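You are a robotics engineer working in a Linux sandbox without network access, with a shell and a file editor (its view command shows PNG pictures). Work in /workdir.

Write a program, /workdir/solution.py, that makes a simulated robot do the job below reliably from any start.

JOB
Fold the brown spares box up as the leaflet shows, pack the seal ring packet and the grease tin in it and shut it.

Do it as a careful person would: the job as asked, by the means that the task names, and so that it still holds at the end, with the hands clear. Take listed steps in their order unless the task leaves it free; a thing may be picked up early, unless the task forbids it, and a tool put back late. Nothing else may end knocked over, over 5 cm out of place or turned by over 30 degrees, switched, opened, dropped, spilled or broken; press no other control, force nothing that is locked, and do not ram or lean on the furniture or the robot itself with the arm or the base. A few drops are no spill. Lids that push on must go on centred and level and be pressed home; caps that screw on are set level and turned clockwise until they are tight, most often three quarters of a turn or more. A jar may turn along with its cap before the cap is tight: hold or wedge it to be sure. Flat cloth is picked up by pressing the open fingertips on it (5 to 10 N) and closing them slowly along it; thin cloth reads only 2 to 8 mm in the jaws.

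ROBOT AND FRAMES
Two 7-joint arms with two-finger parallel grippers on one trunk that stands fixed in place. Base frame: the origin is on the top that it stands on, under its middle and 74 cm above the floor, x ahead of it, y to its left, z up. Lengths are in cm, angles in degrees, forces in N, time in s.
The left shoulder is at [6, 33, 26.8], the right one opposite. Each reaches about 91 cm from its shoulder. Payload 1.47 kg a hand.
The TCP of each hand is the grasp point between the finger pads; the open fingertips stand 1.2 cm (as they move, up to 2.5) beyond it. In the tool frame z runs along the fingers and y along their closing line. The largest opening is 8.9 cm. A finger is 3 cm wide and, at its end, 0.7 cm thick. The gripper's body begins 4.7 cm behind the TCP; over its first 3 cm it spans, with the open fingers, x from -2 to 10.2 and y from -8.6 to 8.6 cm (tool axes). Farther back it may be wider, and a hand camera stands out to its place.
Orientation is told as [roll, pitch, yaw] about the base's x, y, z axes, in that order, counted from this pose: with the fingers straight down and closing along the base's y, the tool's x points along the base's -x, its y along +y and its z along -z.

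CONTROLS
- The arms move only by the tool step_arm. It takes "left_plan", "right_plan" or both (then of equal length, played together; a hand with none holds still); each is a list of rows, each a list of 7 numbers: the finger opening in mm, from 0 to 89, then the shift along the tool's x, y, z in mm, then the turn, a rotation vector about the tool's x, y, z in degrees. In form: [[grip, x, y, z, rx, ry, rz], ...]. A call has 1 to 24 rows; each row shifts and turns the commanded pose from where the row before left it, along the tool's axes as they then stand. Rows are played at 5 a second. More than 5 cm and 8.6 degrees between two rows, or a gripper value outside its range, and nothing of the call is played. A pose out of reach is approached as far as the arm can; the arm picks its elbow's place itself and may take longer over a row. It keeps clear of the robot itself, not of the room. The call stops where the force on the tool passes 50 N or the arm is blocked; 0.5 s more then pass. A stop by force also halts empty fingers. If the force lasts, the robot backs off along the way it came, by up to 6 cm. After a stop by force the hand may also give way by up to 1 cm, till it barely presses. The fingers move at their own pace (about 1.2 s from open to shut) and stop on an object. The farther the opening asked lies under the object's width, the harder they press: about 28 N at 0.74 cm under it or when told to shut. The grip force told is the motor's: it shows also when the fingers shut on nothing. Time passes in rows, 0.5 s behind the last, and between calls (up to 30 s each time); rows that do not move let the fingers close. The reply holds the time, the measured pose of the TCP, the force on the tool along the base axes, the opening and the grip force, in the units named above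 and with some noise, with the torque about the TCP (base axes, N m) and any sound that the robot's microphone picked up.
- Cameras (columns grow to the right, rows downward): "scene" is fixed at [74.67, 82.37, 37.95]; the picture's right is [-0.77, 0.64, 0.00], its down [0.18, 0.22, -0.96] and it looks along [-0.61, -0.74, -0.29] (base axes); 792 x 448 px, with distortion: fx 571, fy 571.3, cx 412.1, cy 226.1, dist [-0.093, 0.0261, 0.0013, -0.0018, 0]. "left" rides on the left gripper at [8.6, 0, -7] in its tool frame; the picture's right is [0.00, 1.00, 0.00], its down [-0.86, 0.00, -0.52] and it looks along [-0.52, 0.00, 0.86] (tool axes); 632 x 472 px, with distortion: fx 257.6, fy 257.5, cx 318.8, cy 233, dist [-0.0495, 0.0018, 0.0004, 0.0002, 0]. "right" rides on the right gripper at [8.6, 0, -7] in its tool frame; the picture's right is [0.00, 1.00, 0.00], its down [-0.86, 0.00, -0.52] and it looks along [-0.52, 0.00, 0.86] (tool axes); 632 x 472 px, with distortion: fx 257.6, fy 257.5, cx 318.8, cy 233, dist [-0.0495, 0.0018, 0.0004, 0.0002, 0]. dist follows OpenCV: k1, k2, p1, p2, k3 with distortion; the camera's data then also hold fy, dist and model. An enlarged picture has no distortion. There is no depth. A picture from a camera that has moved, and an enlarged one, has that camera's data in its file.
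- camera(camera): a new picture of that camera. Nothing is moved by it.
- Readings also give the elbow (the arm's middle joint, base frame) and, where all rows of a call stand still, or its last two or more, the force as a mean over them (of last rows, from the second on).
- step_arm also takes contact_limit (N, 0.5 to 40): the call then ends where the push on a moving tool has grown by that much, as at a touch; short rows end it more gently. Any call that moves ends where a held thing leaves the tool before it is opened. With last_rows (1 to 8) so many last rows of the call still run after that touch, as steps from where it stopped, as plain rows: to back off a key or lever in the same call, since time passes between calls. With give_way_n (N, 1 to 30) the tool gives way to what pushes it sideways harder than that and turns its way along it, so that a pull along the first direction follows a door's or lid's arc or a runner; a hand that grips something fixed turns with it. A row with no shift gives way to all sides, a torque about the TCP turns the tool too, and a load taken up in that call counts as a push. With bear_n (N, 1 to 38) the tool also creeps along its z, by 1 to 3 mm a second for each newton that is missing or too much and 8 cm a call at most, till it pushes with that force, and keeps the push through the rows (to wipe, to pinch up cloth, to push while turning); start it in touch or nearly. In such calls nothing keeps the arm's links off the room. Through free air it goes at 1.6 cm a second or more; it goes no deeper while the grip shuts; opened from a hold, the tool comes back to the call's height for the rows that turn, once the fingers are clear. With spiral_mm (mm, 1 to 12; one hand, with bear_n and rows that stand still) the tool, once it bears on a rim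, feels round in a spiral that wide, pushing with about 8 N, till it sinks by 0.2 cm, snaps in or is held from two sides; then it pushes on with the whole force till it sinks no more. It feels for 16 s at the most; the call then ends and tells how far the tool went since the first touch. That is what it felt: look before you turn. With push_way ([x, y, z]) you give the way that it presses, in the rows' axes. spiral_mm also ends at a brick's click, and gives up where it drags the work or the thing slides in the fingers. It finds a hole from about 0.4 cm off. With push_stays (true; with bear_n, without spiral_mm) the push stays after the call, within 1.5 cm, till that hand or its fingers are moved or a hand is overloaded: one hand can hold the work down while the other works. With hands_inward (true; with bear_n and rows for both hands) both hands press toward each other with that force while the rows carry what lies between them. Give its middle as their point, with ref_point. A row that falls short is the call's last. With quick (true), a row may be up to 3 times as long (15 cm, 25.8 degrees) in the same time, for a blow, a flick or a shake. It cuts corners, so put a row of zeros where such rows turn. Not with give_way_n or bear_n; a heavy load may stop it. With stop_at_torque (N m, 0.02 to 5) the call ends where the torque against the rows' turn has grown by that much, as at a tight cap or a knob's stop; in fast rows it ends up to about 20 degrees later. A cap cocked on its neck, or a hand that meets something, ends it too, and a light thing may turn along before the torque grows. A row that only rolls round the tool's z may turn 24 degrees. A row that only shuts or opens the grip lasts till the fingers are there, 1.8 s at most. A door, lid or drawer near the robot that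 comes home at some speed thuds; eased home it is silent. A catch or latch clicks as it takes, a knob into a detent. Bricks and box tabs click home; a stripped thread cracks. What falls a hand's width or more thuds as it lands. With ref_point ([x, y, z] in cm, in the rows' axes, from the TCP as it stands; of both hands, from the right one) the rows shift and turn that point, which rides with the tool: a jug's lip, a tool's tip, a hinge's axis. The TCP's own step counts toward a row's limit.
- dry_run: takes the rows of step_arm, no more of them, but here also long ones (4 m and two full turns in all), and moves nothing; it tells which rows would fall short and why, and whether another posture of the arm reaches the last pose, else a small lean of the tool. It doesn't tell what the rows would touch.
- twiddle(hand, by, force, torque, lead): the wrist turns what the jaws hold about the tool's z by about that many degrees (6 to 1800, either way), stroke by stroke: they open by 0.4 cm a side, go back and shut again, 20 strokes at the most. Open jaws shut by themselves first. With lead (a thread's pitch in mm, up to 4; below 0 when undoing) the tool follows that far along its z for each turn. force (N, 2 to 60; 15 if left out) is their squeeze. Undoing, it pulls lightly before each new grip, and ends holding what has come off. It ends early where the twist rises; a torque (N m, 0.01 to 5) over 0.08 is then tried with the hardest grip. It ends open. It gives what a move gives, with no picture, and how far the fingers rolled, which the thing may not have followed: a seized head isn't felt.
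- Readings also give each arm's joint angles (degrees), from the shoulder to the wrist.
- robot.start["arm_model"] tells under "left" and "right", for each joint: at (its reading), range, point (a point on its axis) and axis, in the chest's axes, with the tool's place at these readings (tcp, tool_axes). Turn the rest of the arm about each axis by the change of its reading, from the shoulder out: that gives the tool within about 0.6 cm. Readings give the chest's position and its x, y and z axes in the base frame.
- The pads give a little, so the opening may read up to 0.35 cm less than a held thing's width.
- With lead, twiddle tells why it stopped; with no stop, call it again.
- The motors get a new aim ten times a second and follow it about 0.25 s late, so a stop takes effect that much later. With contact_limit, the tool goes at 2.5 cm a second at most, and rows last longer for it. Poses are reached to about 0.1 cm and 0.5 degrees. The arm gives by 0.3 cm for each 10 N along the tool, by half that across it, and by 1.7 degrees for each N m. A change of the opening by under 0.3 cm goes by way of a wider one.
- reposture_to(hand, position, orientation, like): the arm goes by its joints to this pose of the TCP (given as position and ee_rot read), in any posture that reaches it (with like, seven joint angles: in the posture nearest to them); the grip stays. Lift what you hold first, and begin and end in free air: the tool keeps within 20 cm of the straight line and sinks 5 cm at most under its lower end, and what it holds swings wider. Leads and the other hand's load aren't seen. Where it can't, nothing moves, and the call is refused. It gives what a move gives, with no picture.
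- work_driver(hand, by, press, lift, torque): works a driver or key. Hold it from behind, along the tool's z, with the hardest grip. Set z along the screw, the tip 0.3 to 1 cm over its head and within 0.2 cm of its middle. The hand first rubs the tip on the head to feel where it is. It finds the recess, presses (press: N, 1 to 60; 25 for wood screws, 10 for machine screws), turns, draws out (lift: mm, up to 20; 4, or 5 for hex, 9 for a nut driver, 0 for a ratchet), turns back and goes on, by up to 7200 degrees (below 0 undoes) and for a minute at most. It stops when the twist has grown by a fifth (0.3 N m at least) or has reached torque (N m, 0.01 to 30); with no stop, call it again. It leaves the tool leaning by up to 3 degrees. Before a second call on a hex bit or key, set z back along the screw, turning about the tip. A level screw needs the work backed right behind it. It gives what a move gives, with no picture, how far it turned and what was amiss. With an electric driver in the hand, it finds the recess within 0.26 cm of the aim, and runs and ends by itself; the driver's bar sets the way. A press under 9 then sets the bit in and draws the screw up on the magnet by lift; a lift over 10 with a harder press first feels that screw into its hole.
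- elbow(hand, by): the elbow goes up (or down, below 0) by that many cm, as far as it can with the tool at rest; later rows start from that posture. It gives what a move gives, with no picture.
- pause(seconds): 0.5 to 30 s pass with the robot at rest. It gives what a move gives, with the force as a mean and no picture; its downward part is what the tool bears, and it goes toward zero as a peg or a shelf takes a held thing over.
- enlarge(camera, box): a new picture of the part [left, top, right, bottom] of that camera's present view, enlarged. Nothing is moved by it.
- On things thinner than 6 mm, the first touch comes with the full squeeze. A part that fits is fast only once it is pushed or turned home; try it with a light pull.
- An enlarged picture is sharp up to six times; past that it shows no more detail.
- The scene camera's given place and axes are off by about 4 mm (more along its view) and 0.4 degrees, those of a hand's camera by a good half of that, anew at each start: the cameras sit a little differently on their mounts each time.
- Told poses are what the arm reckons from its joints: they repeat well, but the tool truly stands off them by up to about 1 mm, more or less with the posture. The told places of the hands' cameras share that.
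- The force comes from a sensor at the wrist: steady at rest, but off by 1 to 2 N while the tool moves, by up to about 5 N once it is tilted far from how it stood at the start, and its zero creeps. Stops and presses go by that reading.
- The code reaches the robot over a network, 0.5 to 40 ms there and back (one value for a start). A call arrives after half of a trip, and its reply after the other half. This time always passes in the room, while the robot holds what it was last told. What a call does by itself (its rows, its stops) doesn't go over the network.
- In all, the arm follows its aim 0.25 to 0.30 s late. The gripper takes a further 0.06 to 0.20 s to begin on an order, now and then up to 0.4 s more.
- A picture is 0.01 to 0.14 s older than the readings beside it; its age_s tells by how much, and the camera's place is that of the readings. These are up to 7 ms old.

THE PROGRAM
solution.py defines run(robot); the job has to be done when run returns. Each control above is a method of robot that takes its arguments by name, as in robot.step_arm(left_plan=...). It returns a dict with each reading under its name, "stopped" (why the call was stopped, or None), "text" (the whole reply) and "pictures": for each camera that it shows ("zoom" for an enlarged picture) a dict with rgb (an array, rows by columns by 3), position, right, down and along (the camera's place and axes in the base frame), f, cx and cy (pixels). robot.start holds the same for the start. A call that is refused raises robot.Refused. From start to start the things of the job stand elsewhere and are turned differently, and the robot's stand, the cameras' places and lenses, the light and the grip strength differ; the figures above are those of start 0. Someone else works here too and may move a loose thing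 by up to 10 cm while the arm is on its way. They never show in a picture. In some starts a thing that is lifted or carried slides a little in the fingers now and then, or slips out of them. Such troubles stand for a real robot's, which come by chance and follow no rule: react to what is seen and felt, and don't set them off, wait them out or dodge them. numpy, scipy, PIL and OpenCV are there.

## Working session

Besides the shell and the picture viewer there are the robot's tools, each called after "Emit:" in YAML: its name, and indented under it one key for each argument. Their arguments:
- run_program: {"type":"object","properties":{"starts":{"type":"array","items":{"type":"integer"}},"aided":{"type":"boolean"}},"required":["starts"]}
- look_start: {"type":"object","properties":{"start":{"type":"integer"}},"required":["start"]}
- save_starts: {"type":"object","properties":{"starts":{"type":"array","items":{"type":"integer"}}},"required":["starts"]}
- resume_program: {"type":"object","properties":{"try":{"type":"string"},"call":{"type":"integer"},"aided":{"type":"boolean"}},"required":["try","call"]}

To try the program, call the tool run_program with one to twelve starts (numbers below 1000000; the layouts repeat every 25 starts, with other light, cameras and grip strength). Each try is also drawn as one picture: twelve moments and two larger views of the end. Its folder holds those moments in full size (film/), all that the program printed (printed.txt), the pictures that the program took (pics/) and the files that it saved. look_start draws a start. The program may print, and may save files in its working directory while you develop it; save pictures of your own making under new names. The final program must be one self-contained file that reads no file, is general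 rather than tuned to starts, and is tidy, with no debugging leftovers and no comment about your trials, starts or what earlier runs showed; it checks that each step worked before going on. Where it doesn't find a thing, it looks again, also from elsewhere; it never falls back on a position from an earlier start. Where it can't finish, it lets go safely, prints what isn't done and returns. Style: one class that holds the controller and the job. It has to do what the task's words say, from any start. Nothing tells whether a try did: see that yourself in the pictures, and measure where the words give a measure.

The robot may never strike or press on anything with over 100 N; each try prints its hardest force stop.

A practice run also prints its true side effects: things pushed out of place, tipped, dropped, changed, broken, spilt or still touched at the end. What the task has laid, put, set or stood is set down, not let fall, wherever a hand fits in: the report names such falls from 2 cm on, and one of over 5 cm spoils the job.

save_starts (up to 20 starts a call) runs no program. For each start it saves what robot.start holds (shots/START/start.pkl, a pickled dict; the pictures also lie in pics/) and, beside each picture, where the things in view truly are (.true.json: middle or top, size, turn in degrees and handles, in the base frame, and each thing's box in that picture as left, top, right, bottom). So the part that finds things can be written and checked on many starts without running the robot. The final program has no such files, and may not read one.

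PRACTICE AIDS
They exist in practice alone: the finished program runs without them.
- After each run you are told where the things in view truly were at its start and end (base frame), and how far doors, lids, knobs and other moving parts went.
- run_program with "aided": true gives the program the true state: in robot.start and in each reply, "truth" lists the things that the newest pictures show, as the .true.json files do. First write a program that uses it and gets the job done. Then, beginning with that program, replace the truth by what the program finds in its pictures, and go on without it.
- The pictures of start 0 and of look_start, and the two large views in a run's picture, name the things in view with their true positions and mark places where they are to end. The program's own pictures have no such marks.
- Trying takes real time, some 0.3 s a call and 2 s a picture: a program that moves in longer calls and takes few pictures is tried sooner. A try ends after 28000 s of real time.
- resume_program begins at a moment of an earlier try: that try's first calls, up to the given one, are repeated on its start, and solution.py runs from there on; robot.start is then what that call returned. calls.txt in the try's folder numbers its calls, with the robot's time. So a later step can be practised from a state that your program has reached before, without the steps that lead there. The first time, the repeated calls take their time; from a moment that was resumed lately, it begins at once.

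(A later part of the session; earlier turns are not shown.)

```bash
cd /workdir && cat src/f_fold.py
```

```text
    # ---- Folding ----
    # Each action first yields the ways in which its two roles can be played. It is resumed with the parts chosen, once
    # the hands stand just above their first poses.

    def holders(self, middle):
        """The role of pressing the box down near a point of its middle line."""
        spots = ((0, 3, 0, 10), (0, 5, 0, 10), (0, 3, 15, 10), (2, 3, 25, 0), (0, 3, 0, 20), (1, 5, 20, 22),
                 (-2, 4, -10, 10))
        poses = [standing(tool(np.array([u, middle + e * v, CARD]), yaw, (lean_u, e * lean_v)))
                 for u, v, lean_u, lean_v in spots for e in (1, -1) for yaw in (e * 90, 0 if u >= 0 else 180)]
        return [Way(None, [pose]) for pose in poses if self.over_table(pose)]

    def over_table(self, pose):
        tips = self.world(shifted(pose, pose.R[:, 2] * tip_length(pose.g))).p
        return self.table[cells(tips[:2] + ring(2, 4))].all()

    def pinch(self, part):
        self.move({part.hand: part.path[:1]})
        if not 1.2 < self.grip(part.hand, 0) < 8:
            raise RuntimeError('the fingers missed the card')

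    def squeeze(self, names):
        """Presses two opposite edges toward each other and upward, so that their creases begin to fold."""
        width = WIDTH[names[0]]
        parts = yield [[Way(style, [pusher(name, style, width + .8, 0, 6), pusher(name, style, 2.5, 3, 6)], style[0])
                        for style in pusher_styles(name)] for name in names]
        for part in parts:
            self.move({part.hand: part.path[:1]}, .3)
            self.nudge({part.hand: -Z}, 3, 40, .2)
        self.move({part.hand: [pusher(name, part.style, width - .4, -.1, 6)] for name, part in zip(names, parts)}, .3)
        radius = width - .4 - self.nudge({part.hand: -PANELS[name].out for name, part in zip(names, parts)}, 23, 17, 1.8)
        self.move({part.hand: [pusher(name, part.style, (radius + a / 110) * cos(a), (radius + a / 110) * sin(a) - .1, 6)
                               for a in np.linspace(4, 46, 12)] for name, part in zip(names, parts)})
        self.move({part.hand: [pusher(name, part.style, width + 1, 3)] for name, part in zip(names, parts)}, .6)
        self.angle.update(dict.fromkeys(names, 20))

    def raise_pair(self, names):
        """Pushes two opposite panels upright, each while the other hand keeps the box from sliding."""
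        width = WIDTH[names[0]]
        parts = yield [[Way(style, [pusher(name, style, width + .9, 0), pusher(name, style, 0, 3)], style[0])
                        for style in pusher_styles(name)] for name in names]
        self.move({part.hand: [part.path[0], pusher(name, part.style, width * cos(self.angle[name]), 0)]
                   for name, part in zip(names, parts)}, .4)
        for name, part in sorted(zip(names, parts), key=lambda pair: -self.angle[pair[0]]):
            first = np.clip(self.angle[name], 14, 60)
            arc = [(width * cos(a) - np.interp(a, (20, 50, 90), (1.2, .8, -.1)), max(0, width * sin(a) - 1.2))
                   for a in np.linspace(first, 90, 14)]
            self.move({part.hand: [pusher(name, part.style, r, z) for r, z in arc + [(.15, .1)]]}, .6)
        self.move({part.hand: [pusher(name, part.style, width, .3)] for name, part in zip(names, parts)}, 1)
        self.angle.update(dict.fromkeys(names, 48))

    def overfold(self, name, angle):
        """Bends a raised panel well past upright, so that it springs back to about upright."""
        radius = WIDTH[name] * .755

        def path(style):
            approach = [pusher(name, style, r, z) for r, z in ((5.5, 1.5), (3, 2), (1.2, radius - .6))]
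            return approach + bending(name, style, radius, angle)

        part, holder = yield [[Way(style, path(style)[::3]) for style in pusher_styles(name)],
                              self.holders(24.5 * (name in WINGS))]
        self.press(holder.hand, holder.path[0], 17)
        self.crease(part.hand, path(part.style), 6)
        self.angle[name] = .6 * angle - 2

    def crease(self, hand, path, seconds):
        """Bends a panel along a path, holds it so that the crease sets, and eases off again."""
        self.move({hand: path}, 1)
        self.wait(seconds)
        loaded = self.force(hand)
        self.move({hand: path[:-9:-1]})
        self.wait(.5)
        if length(loaded - self.force(hand)) < .25:
            raise RuntimeError('no card was felt')

    def fold_ear(self, name, angle):
        """Sweeps an ear round its upright crease into the box."""
        (s, e), wall = np.sign(PANELS[name].outline[0]), self.angle[PANELS[name].parent]
        up, out = np.array([(s * cos(wall), 0, sin(wall)), (s * sin(wall), 0, -cos(wall))])

        def pose(style, a):
            lean, follow, yaw = style
            along, behind = e * cos(a) * Y - sin(a) * out, e * sin(a) * Y + cos(a) * out
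            on_ear = tool((s * 9.15, e * 9.3, .15) + 3.2 * up + 4.3 * along, yaw + follow * s * e * a, lean)
            return shifted(on_ear, 1.9 * on_ear.R[:, 2] + behind * (abs(behind @ on_ear.R) @ (1.5, .9, 1.9)))

        sweep = np.linspace(-22, angle, 13)
        styles = product(((0, 0), (16, 0), (12, 14), (12, -14)), (0, .5), range(0, 360, 45))
        part, holder = yield [[Way(style, [pose(style, a) for a in sweep[::3]]) for style in styles], self.holders(0)]
        self.press(holder.hand, holder.path[0], 13)
        self.crease(part.hand, [pose(part.style, a) for a in sweep], 3)
        self.angle[name] = .6 * angle - 4

    def raise_end(self, name, width, part, holder):
        """Turns up an end of the blank: one hand lifts the box a little, and lowers it as the other pushes on the edge."""
        self.pinch(holder)
        grasp = self.here(holder.hand)
        self.move({holder.hand: [shifted(grasp, 2 * Z)], part.hand: part.path[:1]}, 1)
        self.move({part.hand: [pusher(name, part.style[0], width, .15)]}, .4)
        if self.nudge({part.hand: -PANELS[name].out}, 5.5, 9, 1.6) > 1.5:
            raise RuntimeError('the edge of the card was not felt')
        arc = [pusher(name, part.style[0], width * cos(a) - np.interp(a, (30, 90), (.6, 0)),
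                      width * sin(a) + np.interp(a, (0, 25), (.2, -1.4))) for a in range(5, 91, 5)]
        self.move({part.hand: arc, holder.hand: [shifted(grasp, z * Z) for z in np.linspace(1.6, 0, 5)]})

    def roll_front(self):
        """Raises the front wall, rolls it over the ears and pinches the inner wall down against it."""
        def over(style):
            return [pusher('front wall', (np.interp(a, (90, 180), (style[0], 0)), *style[1:]), 4.3 * cos(a),
                           RIM + 4.3 * sin(a)) for a in range(100, 181, 10)]

        def astride(yaw, lean, inside, opening, z):
            return standing(tool(np.array([0, inside - 9.8 - opening / 20, z]), yaw, (lean, 0), opening))

        ways = []
        for lean, along, yaw, spun in product((0, 15), (5, -5), (0, 180), (0, 180)):
            style, jaws = (along, yaw, lean), partial(astride, spun, lean)
            path = [pusher('front wall', style, 12.2, .15), *over(style)[-2:], jaws(4, 0, 5.6), jaws(4, 60, 5.6), jaws(.5, 0, .7)]
            ways.append(Way((style, jaws), path, np.sign(along)))
        grasps = [Way(None, [grasp, grasp, shifted(grasp, (3, 8, 10))], np.sign(grasp.p[0]))
                  for grasp in pinches(9.5, (4, 6, 2), (0, 15))]
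        part, holder = yield [ways, grasps]
        hand, (style, jaws) = part.hand, part.style
        self.raise_end('front wall', 11.2, part, holder)
        self.angle.update(dict.fromkeys(FRONT, 45))
        self.move({hand: over(style)})
        self.grip(holder.hand, 30)
        self.move({holder.hand: [shifted(holder.path[0], 6 * Z), holder.path[-1]]})
        self.move({hand: [jaws(4, opening, 5.6) for opening in range(0, 61, 6)]})
        self.clicks = 0
        for stage in (3.8, 55, 4.2), (3.4, 39, 3.2), (3.4, 35, 2), (3, 35, .7), (2, 20, .7), (.5, 0, .7):
            self.move({hand: [jaws(*stage)]}, .4)
        if not 5 < self.grip(hand, 0) < 13:
            raise RuntimeError('the front wall is not doubled up')
        self.wait(2)
        self.angle.update(dict.fromkeys(SIDES + FRONT + EARS[::3], 90))

    def lock_front(self):
        """Presses on the rolled wall till both its tabs have clicked into the base."""
        ways = [Way(yaw, [tool(np.array([u, -9.2, 5.9]), yaw) for u in (0, -4, 4)]) for yaw in (0, 180, 90, -90)]
        part, _ = yield [ways, self.idle()]
        for pose in filter(self.over_table, part.path):
            self.move({part.hand: [shifted(pose, Z * .6), pose]}, .5)
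            self.nudge({part.hand: -Z}, 15, 30, 1.2)
            self.move({part.hand: [shifted(pose, Z * .6)]}, .5)
            if self.clicks >= 2:
                break
        self.locked = self.clicks > 0

    def raise_back(self):
        """Folds the back wall up square to the base, by holding it down and tipping the tray up against it."""
        def pose(style, a, depth=0):
            corner = BACK_CREASE + turn(X, -a) @ (0, depth - 19.45, 3.2)
            return tool(corner + Z * max(0, 3 * sin(a - 75)), style[1], (style[0], -15), leading=Y)

        ways = [Way(style, [pose(style, 0, -1.2), pose(style, 45), pose(style, 90), pose(style, 30, -3)])
                for style in product((0, 12, 25), (-90, 90))]
        holders = [Way(None, [standing(tool(np.array([0, 12.4, CARD]), yaw, (lean, 26)))])
                   for lean in (0, 10) for yaw in (90, 45, 135, 0)]
        part, holder = yield [ways, holders]
        self.press(holder.hand, holder.path[0], 16)
        depth, path = 0, []
        for a in np.linspace(0, 90, 13):
            self.move({part.hand: [pose(part.style, a, depth)]}, 1)
            depth += self.nudge({part.hand: turn(X, -a) @ Y}, 5, 1 / (cos(a) ** 2 / 12 + sin(a) ** 2 / 45), .4)
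            path.append(self.here(part.hand))
            if depth > 2:
                raise RuntimeError('the tray does not follow')
        self.wait(6)
        self.move({part.hand: path[:3:-1] + part.path[-1:]}, 1.5)
        self.angle['back wall'], self.tipped = 38, True

    def fold_flap(self):
        """Folds the flap to a little short of square: it then bears on the front wall and keeps the lid shut."""
        width = WIDTH['flap']
        ways = [Way([style], [pusher('flap', style, width + 1, .15), bending('flap', style, 3.3, 135)[-1]],
                    np.sign(style[0])) for lean in (0, 15, -15) for style in product((5, -5, 3, -3), (0, 180), [lean])]
        part, holder = yield [ways, [Way(None, [grasp], np.sign(grasp.p[0]))
                                     for grasp in pinches(8.65, (24, 22, 20.5), (0, -15))]]
        if self.angle['flap'] < 25:
            self.raise_end('flap', width, part, holder)
        else:
            self.pinch(holder)
        approach = pusher('flap', part.style[0], 2, 2)
        self.crease(part.hand, [approach] + bending('flap', part.style[0], 3.3, 135), 4)
        self.angle['flap'] = 77

    def shut(self):
        """Swings the lid over while the other hand backs the box, then guides the flap in behind the front wall."""
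        def ridge(style, a):
            return pusher('back wall', style, 23.8 * cos(a) + .15, 23.8 * sin(a) - 2.8)

        def lid(style, a, r):
            return pusher('back wall', style, .15 * sin(a) - r * cos(a), RIM + r * sin(a) + .15 * cos(a))

        def guide(style, v, z):
            return pusher('front wall', style, -9.65 - v, z, inward=-20)

        first = np.clip(self.angle['back wall'] + self.angle['lid'] * .77, 10, 90)
        styles = [(along, yaw, lean) for lean in (0, 15, 28) for along in (0, 3) for yaw in (0, 180)]
        ways = [Way(style, [shifted(ridge(style, first), Y * 2.5), ridge(style, 90), lid(style, 50, 15.5), lid(style, 8, 6),
                            lid(style, 0, 15)]) for style in styles]
        guides = [Way(style, [guide(style, v, z) for v, z in ((-11, 4.3), (-9.9, 4.3), (-9.9, 4.3), (-8, 6.9), (-19, 9))])
                  for style in styles]
        part, backer = yield [ways, guides]
        style = part.style
        self.move({backer.hand: backer.path[:2], part.hand: part.path[:1]})
        self.move({part.hand: [ridge(style, a) for a in np.linspace(first, 90, 14)]
                   + [lid(style, a, np.interp(a, (22, 50), (6, 15.5))) for a in np.linspace(85, 22, 16)]}, 1.5)
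        self.angle.update({'back wall': 55, 'lid': 35})
        self.move({backer.hand: [guide(backer.style, v, z) for v, z in ((-12, 4.3), (-12, 6.9), (-8, 6.9))]}, .6)
        self.move({part.hand: [lid(style, 8, 6)]}, .15)
        self.move({backer.hand: [guide(backer.style, -10, 7), backer.path[-1]]}, 1)
        self.move({part.hand: [lid(style, 1, 6)]}, .15)
        if self.force(part.hand)[2] > 12:
            raise RuntimeError('the lid does not go down')
        self.move({part.hand: part.path[-1:]}, .8)
        self.nudge({part.hand: -Z}, 3.5, 12, .6)
        self.wait(6)
        self.angle.update({'back wall': 89, 'lid': 91, 'flap': 89})
```

```bash
cd /workdir && cat src/g_pack.py src/h_job.py; cat dev/mk dev/l dev/dbg.py dev/ed.py
```

```text
    # ---- Packing ----

    def in_box_frame(self, place):
        axes, origin = self.frame(self.place)
        return np.r_[(place[:2] - origin[:2]) @ axes[:2, :2], heading(turn(Z, place[2])[:, 0] @ axes)]

    def free_spots(self, name):
        """The places in the tray that keep an item clear of the other one and of where the wings and the flap go in."""
        spots = [np.r_[placed(np.array([(7.2 - ITEMS[name].max(), aside)]), (0, 0, yaw))[0], yaw]
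                 for yaw in (0, 90, 180, 270) for aside in (2, -2)]
        others = [placed(points_on(ITEMS[other]), self.in_box_frame(self.items[other])) for other in self.packed - {name}]
        gaps = [min([1.1] + [length(placed(ITEMS[name], spot)[:, None] - other).min() for other in others])
                for spot in spots]
        return [spot for spot, between_them in zip(spots, gaps) if between_them > max(gaps) - .2]

    def carry(self, name, spots):
        """Takes an item by its width and sets it down on one of the places that spots() gives."""
        def pose(place, yaw, lean, z, opening):
            grasp = tool(np.r_[place[:2] + (cos(yaw), sin(yaw)) * np.array(lean / 50), z], yaw,
                         (-lean * cos(yaw), -lean * sin(yaw)), ITEM_WIDTH)
            return shifted(grasp, Z * 1.5 * abs(sin(lean)))._replace(g=opening)

        x, y, _ = self.items[name]
        start, front, ways = self.in_box_frame(self.items[name]), self.in_box_frame(np.array([max(x, 21), y, 0])), []
        for lean, yaw in product((0, 15, -15, 30, 42), start[2] + np.arange(0, 360, 180 if len(ITEMS[name]) == 4 else 45)):
            ends = [(spot, spot[2] + flip) for spot in spots() for flip in (0, 180) if lean * cos(flip) >= 0]
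            for spot, end in sorted(ends, key=lambda end: -cos(end[1] - yaw))[:4:2]:
                ways.append(Way(None, [pose(start, yaw, lean, .3, 76), pose(start, yaw, lean, RIM + 2.5, ITEM_WIDTH),
                                       pose(front, yaw, lean, RIM + 2.5, ITEM_WIDTH),
                                       pose(spot, end, lean, RIM + 2.5, ITEM_WIDTH), pose(spot, end, lean, .6, ITEM_WIDTH)]))
        part, _ = yield [ways, self.idle()]
        hand, (*way, end) = part.hand, [pose._replace(g=0) for pose in part.path[1:]]
        self.move({hand: part.path[:1]}, .3)
        self.carrying = True
        if abs(self.grip(hand, 0) - ITEM_WIDTH) > 7:
            raise RuntimeError('the grasp failed')
        try:
            self.move({hand: way}, 2.5)
        finally:
            self.items[name] = None
        if self.move({hand: [shifted(end, Z * .5)]}, contact_limit=5):
            print(f'The {name} touched something on its way down.')
        else:
            self.zero[hand] = np.array(self.reading[f'{hand}_contact_force'])
            self.move({hand: [shifted(end, Z * -.5)]}, .1, contact_limit=3)
        self.grip(hand, ITEM_WIDTH + 12)

    def search(self, name):
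        """Looks along the table till the item is found."""
        for x, y, pitch in (24, 18, 25), (24, 40, 20), (20, 50, 30), (27, 22, -10):
            if self.items[name] is None:
                self.engage([[Way(None, [self.local(tool(np.array([x, side, 30]), yaw, (pitch, 0), 89))]) for yaw in (0, 180)]
                             for side in (y, -y)])
                self.find_items([self.picture(hand) for hand in HANDS])
        if self.items[name] is None:
            raise RuntimeError('it is nowhere to be seen')

    # ---- Moving the box ----

    def moved(self, pose, place):
        """A pose as it would stand if it went along with the box to another place."""
        (axes, origin), (new_axes, new_origin) = self.frame(self.place), self.frame(place)
        return Pose((new_axes @ pose.p + new_origin - origin) @ axes, axes.T @ new_axes @ pose.R, pose.g)

    def drag(self, place):
        """Drags the blank some way toward a place under both hands, which slip on it about as far as it goes."""
        points = np.array([(0, -3), (0, 25)])
        share = min(1, 7 / length(placed(points, place) - placed(points, self.place)).max())
        roles = []
        for v, out in zip(points[:, 1], (-1, 1)):
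            poses = [tool(np.array([u, v, CARD]), yaw) for u in (0, 4, -4, 7) for yaw in (out * 90, 0, 180)]
            shifts = [(self.moved(pose, place).p - pose.p) * share for pose in poses]
            paths = [[shifted(pose, shift * k) for k in (-.5, 1.5)] for pose, shift in zip(poses, shifts)]
            roles.append([Way(None, path) for path in paths if all(map(self.over_table, path))])
        parts = yield roles
        for part in parts:
            self.press(part.hand, part.path[0], 8)
        self.move({part.hand: [shifted(self.here(part.hand), part.path[1].p - part.path[0].p)] for part in parts}, .8)
        self.place = self.place + (place - self.place) * share

    def slide(self, place, tipped):
        """Takes the box by a side wall, slides it to a place and, unless it is to stay tipped, sets it on its base."""
        tilts = np.linspace(self.tipped, tipped, 4) * self.angle['back wall']
        paths = [[self.moved(swung(grasp, tilt), at) for tilt, at in zip(tilts, np.linspace(self.place, place, 4))]
                 for grasp in pinches(9.3, (3, 0, 5.5), [0])]
        part, _ = yield [[Way(None, path) for path in paths], self.idle()]
        self.pinch(part)
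        self.move({part.hand: [pose._replace(g=0) for pose in part.path[1:]]}, 1.2)
        self.place, self.tipped = place, tipped

    def supported(self, places):
        return self.table[cells(places[..., None, :2] + ring(6, 4))].all(-1)

    def better_place(self, step, room):
        """A place of the box where the arms have clearly more room for a step than here, or None."""
        here, best = self.place, (room + .5, None)
        square = 90 - 90 * self.mirror
        places = np.array(list(product(np.arange(9.5, 27, 1.5), range(-30, 31, 3), square + np.arange(-24, 25, 6))))
        cost = abs(places - (23, -3 * self.mirror, square)) @ (.5, .3, .05) + abs(places - here) @ (.1, .1, .02)
        field = distance_field(self.heights(ITEMS))

        def room_for(points, radii):
            spots = at_height(placed(points * (self.mirror, 1, 1), places), points[:, 2])
            return (free_around(field, spots) - radii).min(1)

        fits = self.supported(places + X) & (room_for(self.box_points()[::7] + 2 * Z, 0) > 2)
        for ways in next(step.action()):
            fits &= np.any([np.all([room_for(hand_balls(pose.g) @ pose.R.T + pose.p, RADII[HAND]) > ENOUGH
                                    for pose in way.path if pose.p[2] < 30] + [fits], 0) for way in ways] or [fits], 0)
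        places, cost = places[fits], cost[fits]
        for _ in places[:16]:
            self.place = places[cost.argmin()]
            self.map_room()
            room = self.plan(next(step.action()))[0]
            cost += np.interp(abs(places - self.place) @ (.5, .3, .1), (0, .1, 2), (99, min(3, AMPLE - room), 0))
            if room > best[0]:
                best = room, self.place
            if room > 2 * ENOUGH:
                break
        self.place = here
        self.map_room()
        return best[1]

    def parking(self, name, swept):
        """Places on the bare table where an item is handy, and out of the box's way."""
        others = [placed(ITEMS[other], place) for other, place in self.items.items() if other != name and place is not None]
        feet = np.min([length(GRID - foot) for foot in [(0, 0)] + [arm.foot for arm in self.arm.values()]], 0)
        free = np.min([distance_to(swept) - 2, distance_to(covered(others) | ~self.table) - 1, distance_to(~self.bare),
                       feet - 10], 0) - ITEMS[name].max()
        merit = np.minimum(free, 3) - length(GRID - (25, self.items[name][1])) / 8
        spot = GRID.reshape(-1, 2)[merit.argmax()]
        return [self.in_box_frame(np.r_[spot, yaw]) for yaw in (0, 90, 180, 270)]

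    def move_box(self, place):
        """Clears the items out of the way and brings the box to a place."""
        outline = self.box_points() * (self.mirror, 1, 1)
        swept = covered([placed(outline, at) for at in np.linspace(self.place, place, 5)])
        free = distance_to(swept)

        def clear(name):
            at = self.items[name]
            return at is None or name in self.packed or free[cells(placed(ITEMS[name], at))].min() > 2

        for name in ITEMS:
            self.fulfil(Step(f'set the {name} aside', partial(clear, name),
                             partial(self.carry, name, partial(self.parking, name, swept)), name))
        action = partial(self.slide, place, self.tipped) if self.folded(SIDES, 62) else partial(self.drag, place)
        self.fulfil(Step('move the box', lambda: (abs(self.place - place) < (1, 1.5, 4)).all(), action), tries=9)

    # ---- The job ----

    def folded(self, names, angle):
        return all(self.angle[name] > angle for name in names)

    def pair_steps(self, label, names, overfold, rest):
        return [Step(f'start the creases of {label}', partial(self.folded, names, 6), partial(self.squeeze, names)),
                Step(f'raise {label}', partial(self.folded, names, 33), partial(self.raise_pair, names)),
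                *(Step(f'fold the {name} upright', partial(self.folded, [name], rest), partial(self.overfold, name, overfold))
                  for name in names)]

    def steps(self):
        """The leaflet's steps, with the packing before the last one."""
        return [
            *self.pair_steps('the sides', SIDES, 134, 62),
            *(Step(f'fold the {name} in', partial(self.folded, [name], 50),
                   partial(self.fold_ear, name, 165 if 'back' in name else 145)) for name in EARS),
            Step('roll the front wall over', partial(self.folded, FRONT[:1], 72), self.roll_front),
            Step('lock the front wall', lambda: self.locked, self.lock_front),
            Step('fold the back wall up', partial(self.folded, ['back wall'], 12), self.raise_back),
            *self.pair_steps('the wings', WINGS, 161, 78),
            Step('fold the flap', partial(self.folded, ['flap'], 60), self.fold_flap),
            Step('set the box on its base', lambda: not self.tipped, lambda: self.slide(self.place, False)),
            *(Step(f'pack the {name}', partial(self.packed.__contains__, name),
                   partial(self.carry, name, partial(self.free_spots, name)), name) for name in ITEMS),
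            Step('shut the lid', lambda: self.angle['back wall'] + self.angle['lid'] > 175, self.shut)]

    def attempt(self, step, may_move):
        """Gets ready for a step, makes sure that nothing has been moved meanwhile, and carries it out."""
        for _ in range(4):
            if step.item:
                self.search(step.item)
            self.map_room([step.item])
            action = step.action()
            roles = next(action)
            room, parts = self.plan(roles)
            if may_move and (room < 1.3 * ENOUGH or not self.supported(self.place)):
                may_move, place = False, self.better_place(step, room if self.supported(self.place) else -9)
                if place is not None:
                    self.move_box(place)
                    continue
            parts = self.engage(roles, parts)
            if self.undisturbed(step.item):
                self.descend(parts)
                with suppress(StopIteration):
                    action.send(parts)
                return
        raise RuntimeError('things do not stay in place')

    def fulfil(self, step, tries=4, may_move=False):
        """Repeats a step till the pictures show that it is done."""
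        while not step.done():
            if not tries:
                raise RuntimeError(f'could not {step.label}')
            tries -= 1
            try:
                self.attempt(step, may_move)
            except (RuntimeError, self.robot.Refused) as trouble:
                print(f'Trying to {step.label}: {trouble}.')
            self.retreat()
            self.inspect()

    def run(self):
        steps, rounds = self.steps(), Counter()
        try:
            self.retreat()
            self.survey()
            while step := next((step for step in steps if not step.done()), None):
                rounds[step.label] += 1
                self.fulfil(step, 4 * (rounds[step.label] <= 3), may_move=not step.item)
            print('The box is folded, packed and shut.')
        except (RuntimeError, self.robot.Refused) as trouble:
            with suppress(RuntimeError, self.robot.Refused):
                self.retreat()
            print(f'Stopped: {trouble}. Not done:', '; '.join(step.label for step in steps if not step.done()))


def run(robot):
    BoxPacker(robot).run()
#!/bin/bash
# dev/mk [until-label] [state-file]   |   dev/mk final
cd /workdir; cat src/*.py > solution.py
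if [ "$1" != final ]; then echo "UNTIL='$1'; STATE='$( [ -n "$2" ] && cat $2)'" >> solution.py; cat dev/dbg.py >> solution.py; fi
python3 -m py_compile solution.py
#!/bin/bash
# dev/l [run] [v]
cd /workdir; d=${1:+runs/$1}; d=${d:-$(ls -d runs/* | tail -1)}
if [ -n "$2" ]; then cat $d/log.txt; else grep -v '^     \.' $d/log.txt; fi | sed -E 's/\[ +/[/g; s/ +\]/]/g; s/([^ ]) +/\1 /g; s/np.float64//g; s/, None//g'"; s/'//g"

import pickle, time, base64, zlib, builtins, traceback
np.set_printoptions(precision=1, suppress=True, linewidth=200)
def print(*a):
    with open('log.txt', 'a') as f: builtins.print(*a, file=f)
def short(n): return {'flap':'FL','front wall':'FW','far wing':'fG','near wing':'nG'}.get(n) or ''.join(w[0] if w in('far','near') else w[0].upper() for w in n.split())
KEEP='white mount place mirror angle tipped locked clicks items packed leaflet table unknown bare'.split()
class Counting:
    def __init__(s, robot, n): s.r, s.n, s.truth, s.shots = robot, n, {}, []; s.start, s.Refused = robot.start, robot.Refused
    def __getattr__(s, name):
        def call(**kw):
            s.n += 1
            try: r = getattr(s.r, name)(**kw)
            except s.Refused as e: s.n -= 1; print('   refused', s.n, kw.get('hand'), np.round(kw.get('like',0)), str(e)[:70]); raise
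            t = r.get('truth') or []
            for x in (t.get('things') if isinstance(t, dict) else t): s.truth[x['name'].replace('brown spares box', '').strip() or 'box'] = x
            if r.get('stopped') and 'contact_limit' not in kw: print('   STOP', s.n, name, r['stopped'][:80])
            if 'short' in r['text']: print('   SHORT', s.n, [l[-75:] for l in r['text'].split('\n') if 'short' in l][:1])
            for l in r['text'].split('\n'):
                if 'heard' in l: print('   ', l)
            if name == 'camera': s.shots.append(r['pictures'][kw['camera']])
            return r
        return call
class Dbg(BoxPacker):
    def __init__(s, robot):
        st = pickle.loads(zlib.decompress(base64.b64decode(STATE))) if STATE else None
        r = Counting(robot, st['n'] if st else 0)
        if st: r.start = {**st['start'], **st['reading'], **{k:v for k,v in robot.start.items() if k!='arm_model'}}
        BoxPacker.__init__(s, r); s.inside = False; s.t0=time.time()
        if st: s.__dict__.update({k:v for k,v in st['state'].items() if v is not None})
        s.resumed = bool(st)
    def true_angles(s):
        T = s.robot.truth; m = {'far': 'right', 'near': 'left'} if s.mirror > 0 else {'far': 'left', 'near': 'right'}
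        name = lambda n: ' '.join(m.get(w, {'wing': 'lid wing', 'flap': 'lid flap'}.get(w, w)) for w in n.split())
        return {n: T[name(n)]['now'] for n in PANELS if name(n) in T}
    def true_place(s):
        T = s.robot.truth
        if 'back wall' not in T: return np.full(3, np.nan)
        a = heading(T['back wall']['axis']); a = (a + 90) % 360 - 90
        return np.r_[placed(np.array([[0, -9.65]]), np.r_[T['back wall']['pivot'][:2], a])[0], a]
    def report(s):
        A = s.true_angles(); T = s.robot.truth; old = getattr(s, 'old', {})
        show = [n for n in PANELS if n != 'base' and (abs(A.get(n, s.angle[n]) - old.get(n, (0,0))[0]) > 3 or abs(s.angle[n] - old.get(n, (0,0))[1]) > 6)]
        s.old = {**old, **{n: (A.get(n, s.angle[n]), s.angle[n]) for n in show}}
        items = [n[0] + ('?' if p is None else str(p[:2] - T[n]['centre'][:2])) for n, p in s.items.items() if p is None or n in T and length(p[:2] - T[n]['centre'][:2]) > .5]
        print('  #%d t%.0f' % (s.robot.n, s.reading['t']), s.place, 'err', s.place - s.true_place(), 'TIP' * s.tipped + ('tilt%d' % T['box']['tilt'] if T.get('box', {}).get('tilt') else ''), ' '.join('%s=%.0f/%.0f' % (short(n), s.angle[n], A.get(n, np.nan)) for n in show), *items)
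        keep = lambda d: {k: v for k, v in d.items() if k not in ('pictures', 'truth')}
        open('s%d.st' % s.robot.n, 'wb').write(base64.b64encode(zlib.compress(pickle.dumps(dict(n=s.robot.n, start=keep(s.robot.start), reading=keep(s.reading), truth=T, state={k: getattr(s, k, None) for k in KEEP})))))
    def survey(s):
        if s.resumed: return s.white or s.inspect()
        BoxPacker.survey(s); print('table', GRID[s.table].min(0), GRID[s.table].max(0), 'leaflet', s.leaflet, list(s.items.values())); s.report()
    def inspect(s):
        s.inside = False; prior = pickle.loads(pickle.dumps({k: getattr(s, k, None) for k in KEEP}))
        try: BoxPacker.inspect(s)
        finally:
            s.report()
            shots=[{**x,'rgb':cv2.imencode('.jpg',x['rgb'],[cv2.IMWRITE_JPEG_QUALITY,97,cv2.IMWRITE_JPEG_SAMPLING_FACTOR,cv2.IMWRITE_JPEG_SAMPLING_FACTOR_444])[1]} for x in s.robot.shots[-2:]]; s.robot.shots.clear()
            open('v%d.vw' % s.robot.n, 'wb').write(zlib.compress(pickle.dumps(dict(prior=prior, shots=shots, angles=s.true_angles(), place=s.true_place()))))
    def attempt(s, step, may_move):
        if step.label == UNTIL: raise SystemExit
        print(step.label.upper()); s.label = step.label; BoxPacker.attempt(s, step, may_move)
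    def plan(s, *a):
        r = BoxPacker.plan(s, *a); s.last_room = r[0]; return r
    def better_place(s, step, room):
        t = time.time(); p = BoxPacker.better_place(s, step, room); print('  room %.1f -> ' % room, p, '%.1f %.0fs' % (s.last_room, time.time() - t)); return p
    def undisturbed(s, item):
        r = BoxPacker.undisturbed(s, item)
        if not r: print('  disturbed')
        return r
    def descend(s, parts):
        print('  room %.1f' % s.last_room, [(p.hand[0], p.style[0] if isinstance(p.style,tuple) and callable(p.style[-1]) else p.style) for p in parts]); BoxPacker.descend(s, parts); s.inside = True; s.seen = s.true_angles()
    def move(s, paths, *a, **kw):
        try: return BoxPacker.move(s, paths, *a, **kw)
        finally:
            if s.inside:
                A = s.true_angles(); ch = [n for n in A if abs(A[n] - s.seen.get(n, 0)) > 2]; s.seen.update({n: A[n] for n in ch})
                print('     .', s.robot.n, *[h[0] + str(s.force(h)) for h in HANDS if h in paths or length(s.force(h)) > 2], *['g%.1f' % s.measured(h).g for h in paths if s.measured(h).g > 1], ' '.join('%s=%.0f' % (short(n), A[n]) for n in ch), s.true_place() - s.place if A else '', 'tilt%d' % s.robot.truth['box']['tilt'] if s.robot.truth.get('box', {}).get('tilt') else '')
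def run(robot):
    b = Dbg(robot)
    try: b.run()
    except SystemExit: pass
    except Exception: print(traceback.format_exc()[-900:])
    print('END t%.0f real %.0f cpu %.0f'%(b.reading['t'],time.time()-b.t0,time.process_time()))
def edit(f,*pairs):
    f=f if '/' in f else 'src/'+f
    s=open('/workdir/'+f).read()
    for a,b in zip(pairs[::2],pairs[1::2]):
        assert a in s,a
        s=s.replace(a,b)
    open('/workdir/'+f,'w').write(s)
def method(f,name,new):
    import re
    s=open('/workdir/src/'+f).read()
    m=re.search(r'^( *)def '+name+r'\(.*?(?=^\1(def |# ----)|^class |^def |\Z)',s,re.S|re.M); assert m,name
    open('/workdir/src/'+f,'w').write(s[:m.start()]+new+s[m.end():])
```

```bash
cd /workdir && ls; ls runs/052 | head -80; grep -n "def close" -A32 dev/fold.py; bash dev/l 052 v | tail -70
```

```text
__pycache__
dev
pics
runs
shots
solution.py
src
start0
120:def close(b):
121-    far=1 if b.Fh=='right' else -1; h,k=b.Kh,b.Fh; R=23.8; a0=now(b,'back wall')
122-    def make(u,yaw):
123-        def P(v,z): return b.P(far*u,9.65+v,z,yaw,pt=(-1.5*np.sign(yaw),0,0))
124-        def L(a,r): return P(-r*cs(a)[0]+.15*cs(a)[1],5.5+r*cs(a)[1]+.15*cs(a)[0])
125-        return [P(R*cs(a0)[0]+2,R*cs(a0)[1]-2.8)]+[P(R*cs(a)[0]+.15,R*cs(a)[1]-2.8) for a in np.linspace(a0,90,15)],L
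126-    def G(yaw,v,z,tv=0): return b.P(0,v,z,yaw,tv=tv,pt=(1.5*np.sign(yaw),0,0))
127-    b.locate()
128-    def key(o): m,L=make(*o); return [m[0],m[-1],L(50,15),L(20,6)]
129-    plan=b.team({h:[(h,o,key(o)) for o in [(u,y) for u in (0,-4,4) for y in (90,-90)]],k:[(h,y,[G(y,-11,4.3,-30),G(y,-13,6),G(y,-8,6)]) for y in (-90,90)]})
130-    y=plan[k][1]; b.run(k,[G(y,-11,4.3,-30),G(y,-9.9,4.3,-30)]); b.show(k,'stop')
131-    arc,L=make(*plan[h][1]); b.run(h,arc[:1]); over=[L(a,np.interp(a,[22,50],[6,15.5])) for a in np.linspace(85,22,16)]
132-    for part in (arc[1:8],arc[8:],over[:3],over[3:6],over[6:10],over[10:]): b.run(h,part,v=1.5); b.show(h,'arc')
133-    b.run(k,[G(y,-13,6,-20),G(y,-13,6)]); b.run(k,[G(y,-8.4,6)],v=.6); b.show(h,'guide')
134-    for a in (16,12,7): b.run(h,[L(a,6)],v=.15); b.show(h,'close')
135-    b.run(k,[G(y,-10,6),G(y,-10,10),G(y,-5,10)],v=1); b.show(h,'unguided')
136-    b.run(h,[L(1,6)],v=.15); b.show(h,'close')
137-    for z in (6,5.6,5.3,5):
138-        b.run(k,[G(y,-5,z)],v=.5); b.show(k,'press')
139-    b.wait(3); b.run(h,[up(L(1,6),8)],v=1); b.show(h,'free'); b.run(k,[G(y,-5,18)],v=1); b.show(h,'free'); b.wait(25); b.show(h,'later')ls: cannot access 'runs/052': No such file or directory
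cat: runs/052/log.txt: No such file or directory
```

```bash
cd /workdir && ls runs | tail -12; ls runs/$(ls runs | tail -1) | head -80; bash dev/l "" v | tail -75
```

```text
046_start10
047_start10
048_start0
048_start15
048_start18
048_start24
048_start6
048_start7
049_start10
050_start10
051_start10
052_start10
calls.txt
film
film.png
log.txt
pics
printed.txt
s218.st
s259.st
s278.st
s296.st
s348.st
s371.st
s389.st
s411.st
s441.st
s459.st
s474.st
s493.st
s514.st
s533.st
s576.st
s600.st
s627.st
s643.st
s660.st
s676.st
s697.st
solution.py
v218.vw
v259.vw
v278.vw
v296.vw
v348.vw
v371.vw
v389.vw
v411.vw
v441.vw
v459.vw
v474.vw
v493.vw
v514.vw
v533.vw
v576.vw
v600.vw
v627.vw
v643.vw
v660.vw
v676.vw
v697.vw
  #533 t903 [24.3 -6.1 -16.9] err [0.1 -0.1 -0.1] 
PACK THE GREASE TIN
   refused 537 right [65. 21. -44. 148. -155. -63. -9.] it found no way there; nothing moved
   refused 539 right [74. 25. -55. 148. -151. -65. -15.] it found no way there; nothing moved
   refused 543 right [78. 28. -60. 149. -149. -67. -18.] it found no way there; nothing moved
  disturbed
   refused 556 right [27. 15. -8. 148. -162. -59. 5.] it found no way there; nothing moved
   refused 556 right [25. 15. -6. 148. -162. -58. 6.] it found no way there; nothing moved
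   refused 561 right [25. 15. -6. 148. -162. -58. 6.] it found no way there; nothing moved
   refused 563 right [25. 15. -5. 148. -162. -58. 6.] it found no way there; nothing moved
   refused 567 right [52. 18. -35. 149. -156. -61. -4.] it found no way there; nothing moved
   refused 569 right [-114. -22. 130. 150. -152. -63. -11.] it found no way there; nothing moved
Trying to pack the grease tin: the arms find no way there.
  #576 t968 [24.3 -6.2 -16.9] err [0.1 -0.1 -0.1] 
PACK THE GREASE TIN
   refused 580 right [-106. -25. 124. 149. -150. -65. -15.] it found no way there; nothing moved
  room 1.4 [(r), (l)]
     . 587 r[-0.2 -0.4 0.3] g76.0 [-0.1 0.1 0.1] 
     . 588 r[-0.1 -0.3 0.5] g50.0 [-0.1 0.1 0.1] 
     . 589 r[-1.2 0.1 -0.8] g50.0 [-0.1 0.1 0.1] 
     . 590 r[-1.2 0.4 -0.9] g50.0 [-0.1 0.1 0.1] 
     . 591 r[0.1 0.2 0.7] g50.0 [-0.1 0.1 0.1] 
     . 592 r[-0. -0.2 0.4] g63.2 [-0.1 0.1 0.1] 
     . 593 l[0.3 0.2 0.] r[-0.1 -0. 0.3] g88.8 g63.2 [-0.1 0.1 0.1] 
  #600 t1012 [24.2 -6.2 -17.] err [0. -0.1 -0.2] 
SHUT THE LID
  room 2.2 [(l, (3, 0, 0)), (r, (3, 0, 15))]
     . 609 l[-0.2 -0.4 -0.2] r[0. -0.1 -0.6] [-0. 0.1 0.2] 
     . 612 l[-0.2 0. 0.1] BW=24 L=-1 [-0.1 -0.1 0.7] 
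     . 613 r[0.1 0. -0.6] [-0.1 -0.1 0.7] 
     . 614 l[0.1 -0.3 0.] [-0.1 -0.1 0.7] 
     . 615 r[0.1 -0.1 -0.4] [-0.1 -0.1 0.7] 
     . 616 l[0.1 0. 0.4] [-0.1 -0.1 0.7] 
     . 617 l[-0. -0.3 0.3] [-0.1 -0.1 0.7] 
     . 618 l[0.2 -0.2 -0.2] [-0.1 -0.1 0.7] 
     . 619 l[0. -0.4 -0.1] [-0.1 -0.1 0.7] 
     . 620 l[-0.1 -0.1 0.1] [-0.1 -0.1 0.7] 
     . 622 l[0.1 0. 0.2] r[0.1 0.1 -0.4] [-0.1 -0.1 0.7] 
  #627 t1070 [24.2 -6.2 -16.8] err [0.1 0.1 -0.5] BW=4/24 L=28/-1 FL=71/83
SHUT THE LID
  room 2.2 [(l, (3, 0, 0)), (r, (3, 0, 15))]
     . 635 l[0. 0. -0.1] r[0.1 -1.2 0.6] [-0.1 -0.1 0.5] 
   STOP 637 step_arm stopped in row 19 (left hand): the force on the tool passed its limit at 61 N (t
     . 637 l[-1.2 3.8 3.4] r[0.3 -2.6 1.] BW=91 L=40 fBE=96 [0.2 -0.2 -1.3] tilt1
Trying to shut the lid: stopped in row 19 (left hand): the force on the tool passed its limit at 61 N (the readings are from after the stop); the commanded pose is now the measured one.
     . 638 l[0.3 0.5 0.5] r[-0.1 -0. 0.2] [0.2 -0.7 -1.9] 
  #643 t1100 [22.3 -8.1 -19.] err [-0.2 -0.3 -0.4] BW=30/38 L=28/16 FL=25/83
SHUT THE LID
   refused 645 right [89. 3. -40. 156. 22. -66. -64.] it found no way there; nothing moved
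  room 0.1 [(l, (0, 0, 0)), (r, (3, 180, 28))]
     . 652 l[0.4 0.1 0.] r[0.2 -0.3 0.1] [0.2 0.3 0.4] 
   STOP 654 step_arm stopped in row 6 (left hand): the force on the tool passed its limit at 56 N (th
     . 654 l[-1.6 3.7 3.1] r[0.7 -2.5 0.1] BW=91 L=40 fBE=96 [-0. -0.2 0.9] tilt1
Trying to shut the lid: stopped in row 6 (left hand): the force on the tool passed its limit at 56 N (the readings are from after the stop); the commanded pose is now the measured one.
     . 655 l[-0.2 1. 1.2] r[0.6 -0.5 -0.4] L=36 FL=65 fBE=93 [-1.1 -1.5 -2.2] 
  #660 t1130 [20.6 -10.4 -21.4] err [0. -0.1 -0.2] FL=29/69 nG=78/77
SHUT THE LID
  room -0.9 -> [23. -3. 0.] 2.8 1s
MOVE THE BOX
  room 2.8 [(r), (l)]
     . 667 r[-0.2 0. 0.] g29.6 [-0. 0.1 0.2] 
     . 668 r[0.1 -0.1 -0.1] g2.8 [0.2 0.1 0.2] 
     . 669 r[-0.2 -0.5 0.8] g2.8 [2.5 7.5 21.4] 
     . 670 r[-0.2 0. -0.2] g24.8 BW=31 [0.1 0.1 0.] 
     . 671 l[0.1 0.3 0.1] r[0.5 0.2 -0.2] g88.8 g24.8 [0.1 0.1 0.] 
  #676 t1160 [23. -2. -0.2] err [-0.1 0.9 -0.2] FW=81/90 BW=30/31
  room 2.8 [(l, (0, 0, 15)), (r, (3, 0, 28))]
     . 686 l[-0.2 0.4 -0.1] r[-0.2 -0.4 -0.2] [0.1 -0.9 0.2] 
   STOP 688 step_arm stopped in row 6 (left hand): the force on the tool passed its limit at 63 N (th
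     . 688 l[-1.5 4.2 3.5] r[0.2 -2.4 0.1] BW=91 L=40 fBE=96 [-0.1 -0.2 1.4] tilt1
Trying to shut the lid: stopped in row 6 (left hand): the force on the tool passed its limit at 63 N (the readings are from after the stop); the commanded pose is now the measured one.
     . 689 l[-0.1 0.9 0.3] r[0.2 -0.2 -0.1] [0.1 -0.7 2.5] 
  #697 t1199 [25.1 -3.6 -6.1] err [0. 0.7 -0.4] WT=90/78 IW=90/101 BW=30/35
Stopped: could not shut the lid. Not done: fold the flap; shut the lid
END t1199 real 710 cpu 63
```

View /workdir/runs/052_start10/film.png

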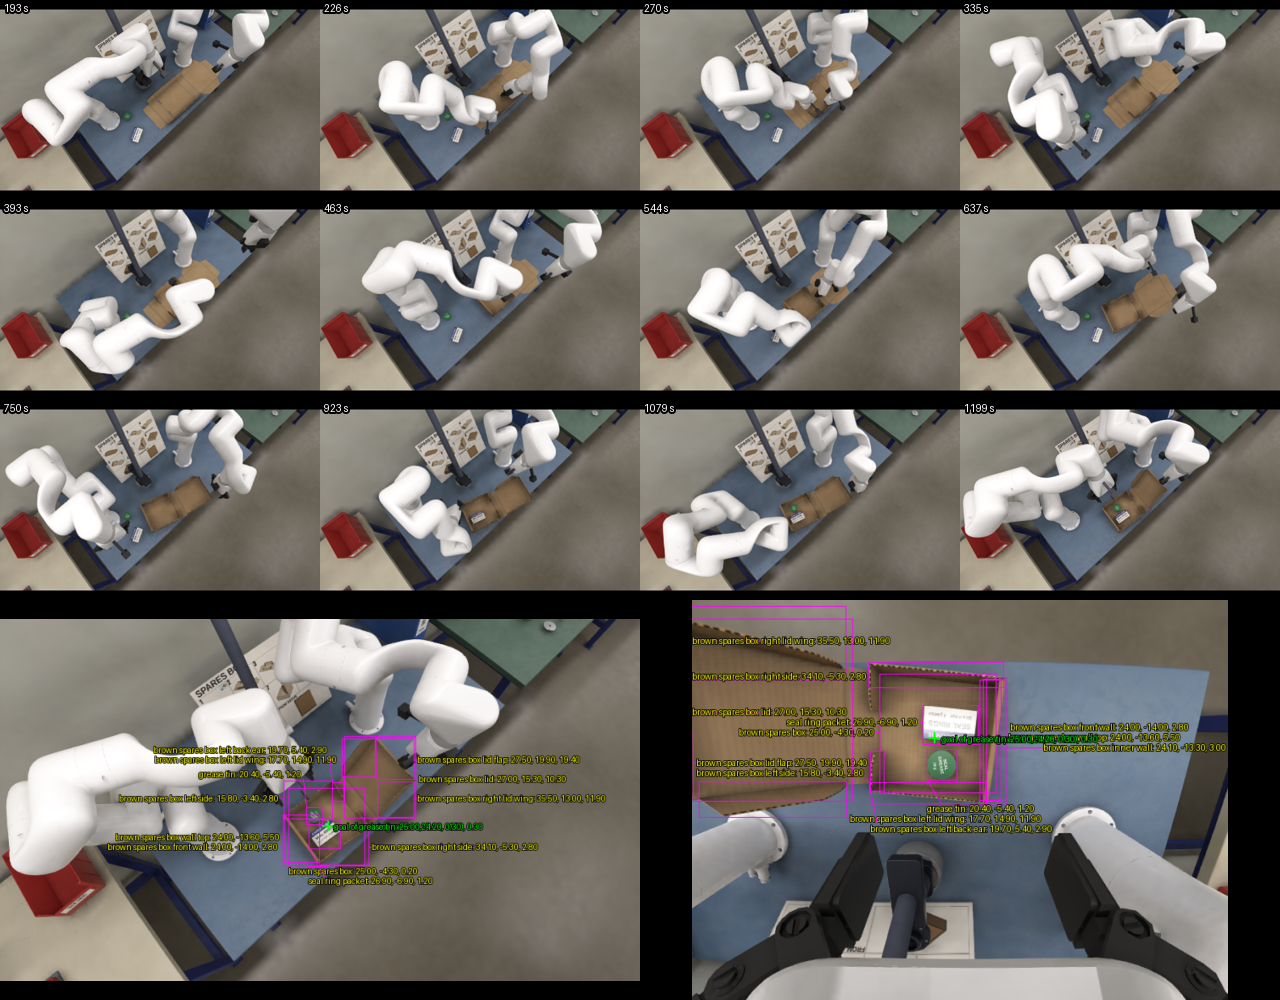

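```bash
cd /workdir && sed -n 600,700p runs/052_start10/calls.txt | cut -c1-200 | head -60; wc -l runs/052_start10/calls.txt; ls runs/052_start10/film; ls start0 start0/pics pics | head -40
```

```text
600 1012.2 s camera
601 1015.3 s step_arm
602 1017.6 s reposture_to
603 1020.2 s reposture_to
604 1021.0 s reposture_to
605 1023.1 s reposture_to
606 1023.2 s camera
607 1023.2 s camera
608 1025.3 s step_arm
609 1026.2 s step_arm
610 1031.6 s step_arm
611 1037.0 s step_arm
612 1037.8 s step_arm
613 1041.5 s step_arm
614 1044.1 s step_arm
615 1047.3 s step_arm
616 1048.8 s step_arm
617 1051.8 s step_arm
618 1052.6 s step_arm
619 1053.5 s step_arm
620 1054.3 s step_arm
621 1060.8 s pause
622 1061.9 s step_arm
623 1064.0 s step_arm
624 1067.5 s reposture_to
625 1069.9 s reposture_to
626 1069.9 s camera
627 1070.0 s camera
628 1074.1 s step_arm
629 1076.0 s reposture_to
630 1077.1 s reposture_to
631 1078.8 s reposture_to
632 1078.8 s camera
633 1078.9 s camera
634 1080.9 s step_arm
635 1081.9 s step_arm
636 1087.3 s step_arm
637 1091.5 s step_arm
638 1092.8 s step_arm
639 1094.8 s step_arm
640 1097.8 s reposture_to
641 1099.5 s reposture_to
642 1099.5 s camera
643 1099.6 s camera
644 1102.4 s step_arm
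645 1105.1 s reposture_to
646 1108.8 s reposture_to
647 1109.6 s reposture_to
648 1111.1 s reposture_to
649 1111.2 s camera
650 1111.2 s camera
651 1113.7 s step_arm
652 1114.6 s step_arm
653 1120.0 s step_arm
654 1121.7 s step_arm
655 1122.8 s step_arm
656 1124.9 s step_arm
657 1128.1 s reposture_to
658 1129.9 s reposture_to
659 1129.9 s camera
697 runs/052_start10/calls.txt
00_193s.png
01_226s.png
02_270s.png
03_335s.png
04_393s.png
05_463s.png
06_544s.png
07_637s.png
08_750s.png
09_923s.png
10_1079s.png
11_1199s.png
pics:

start0:
pics

start0/pics:
000_left.json
000_left.png
000_right.json
000_right.png
000_scene.json
000_scene.png
```

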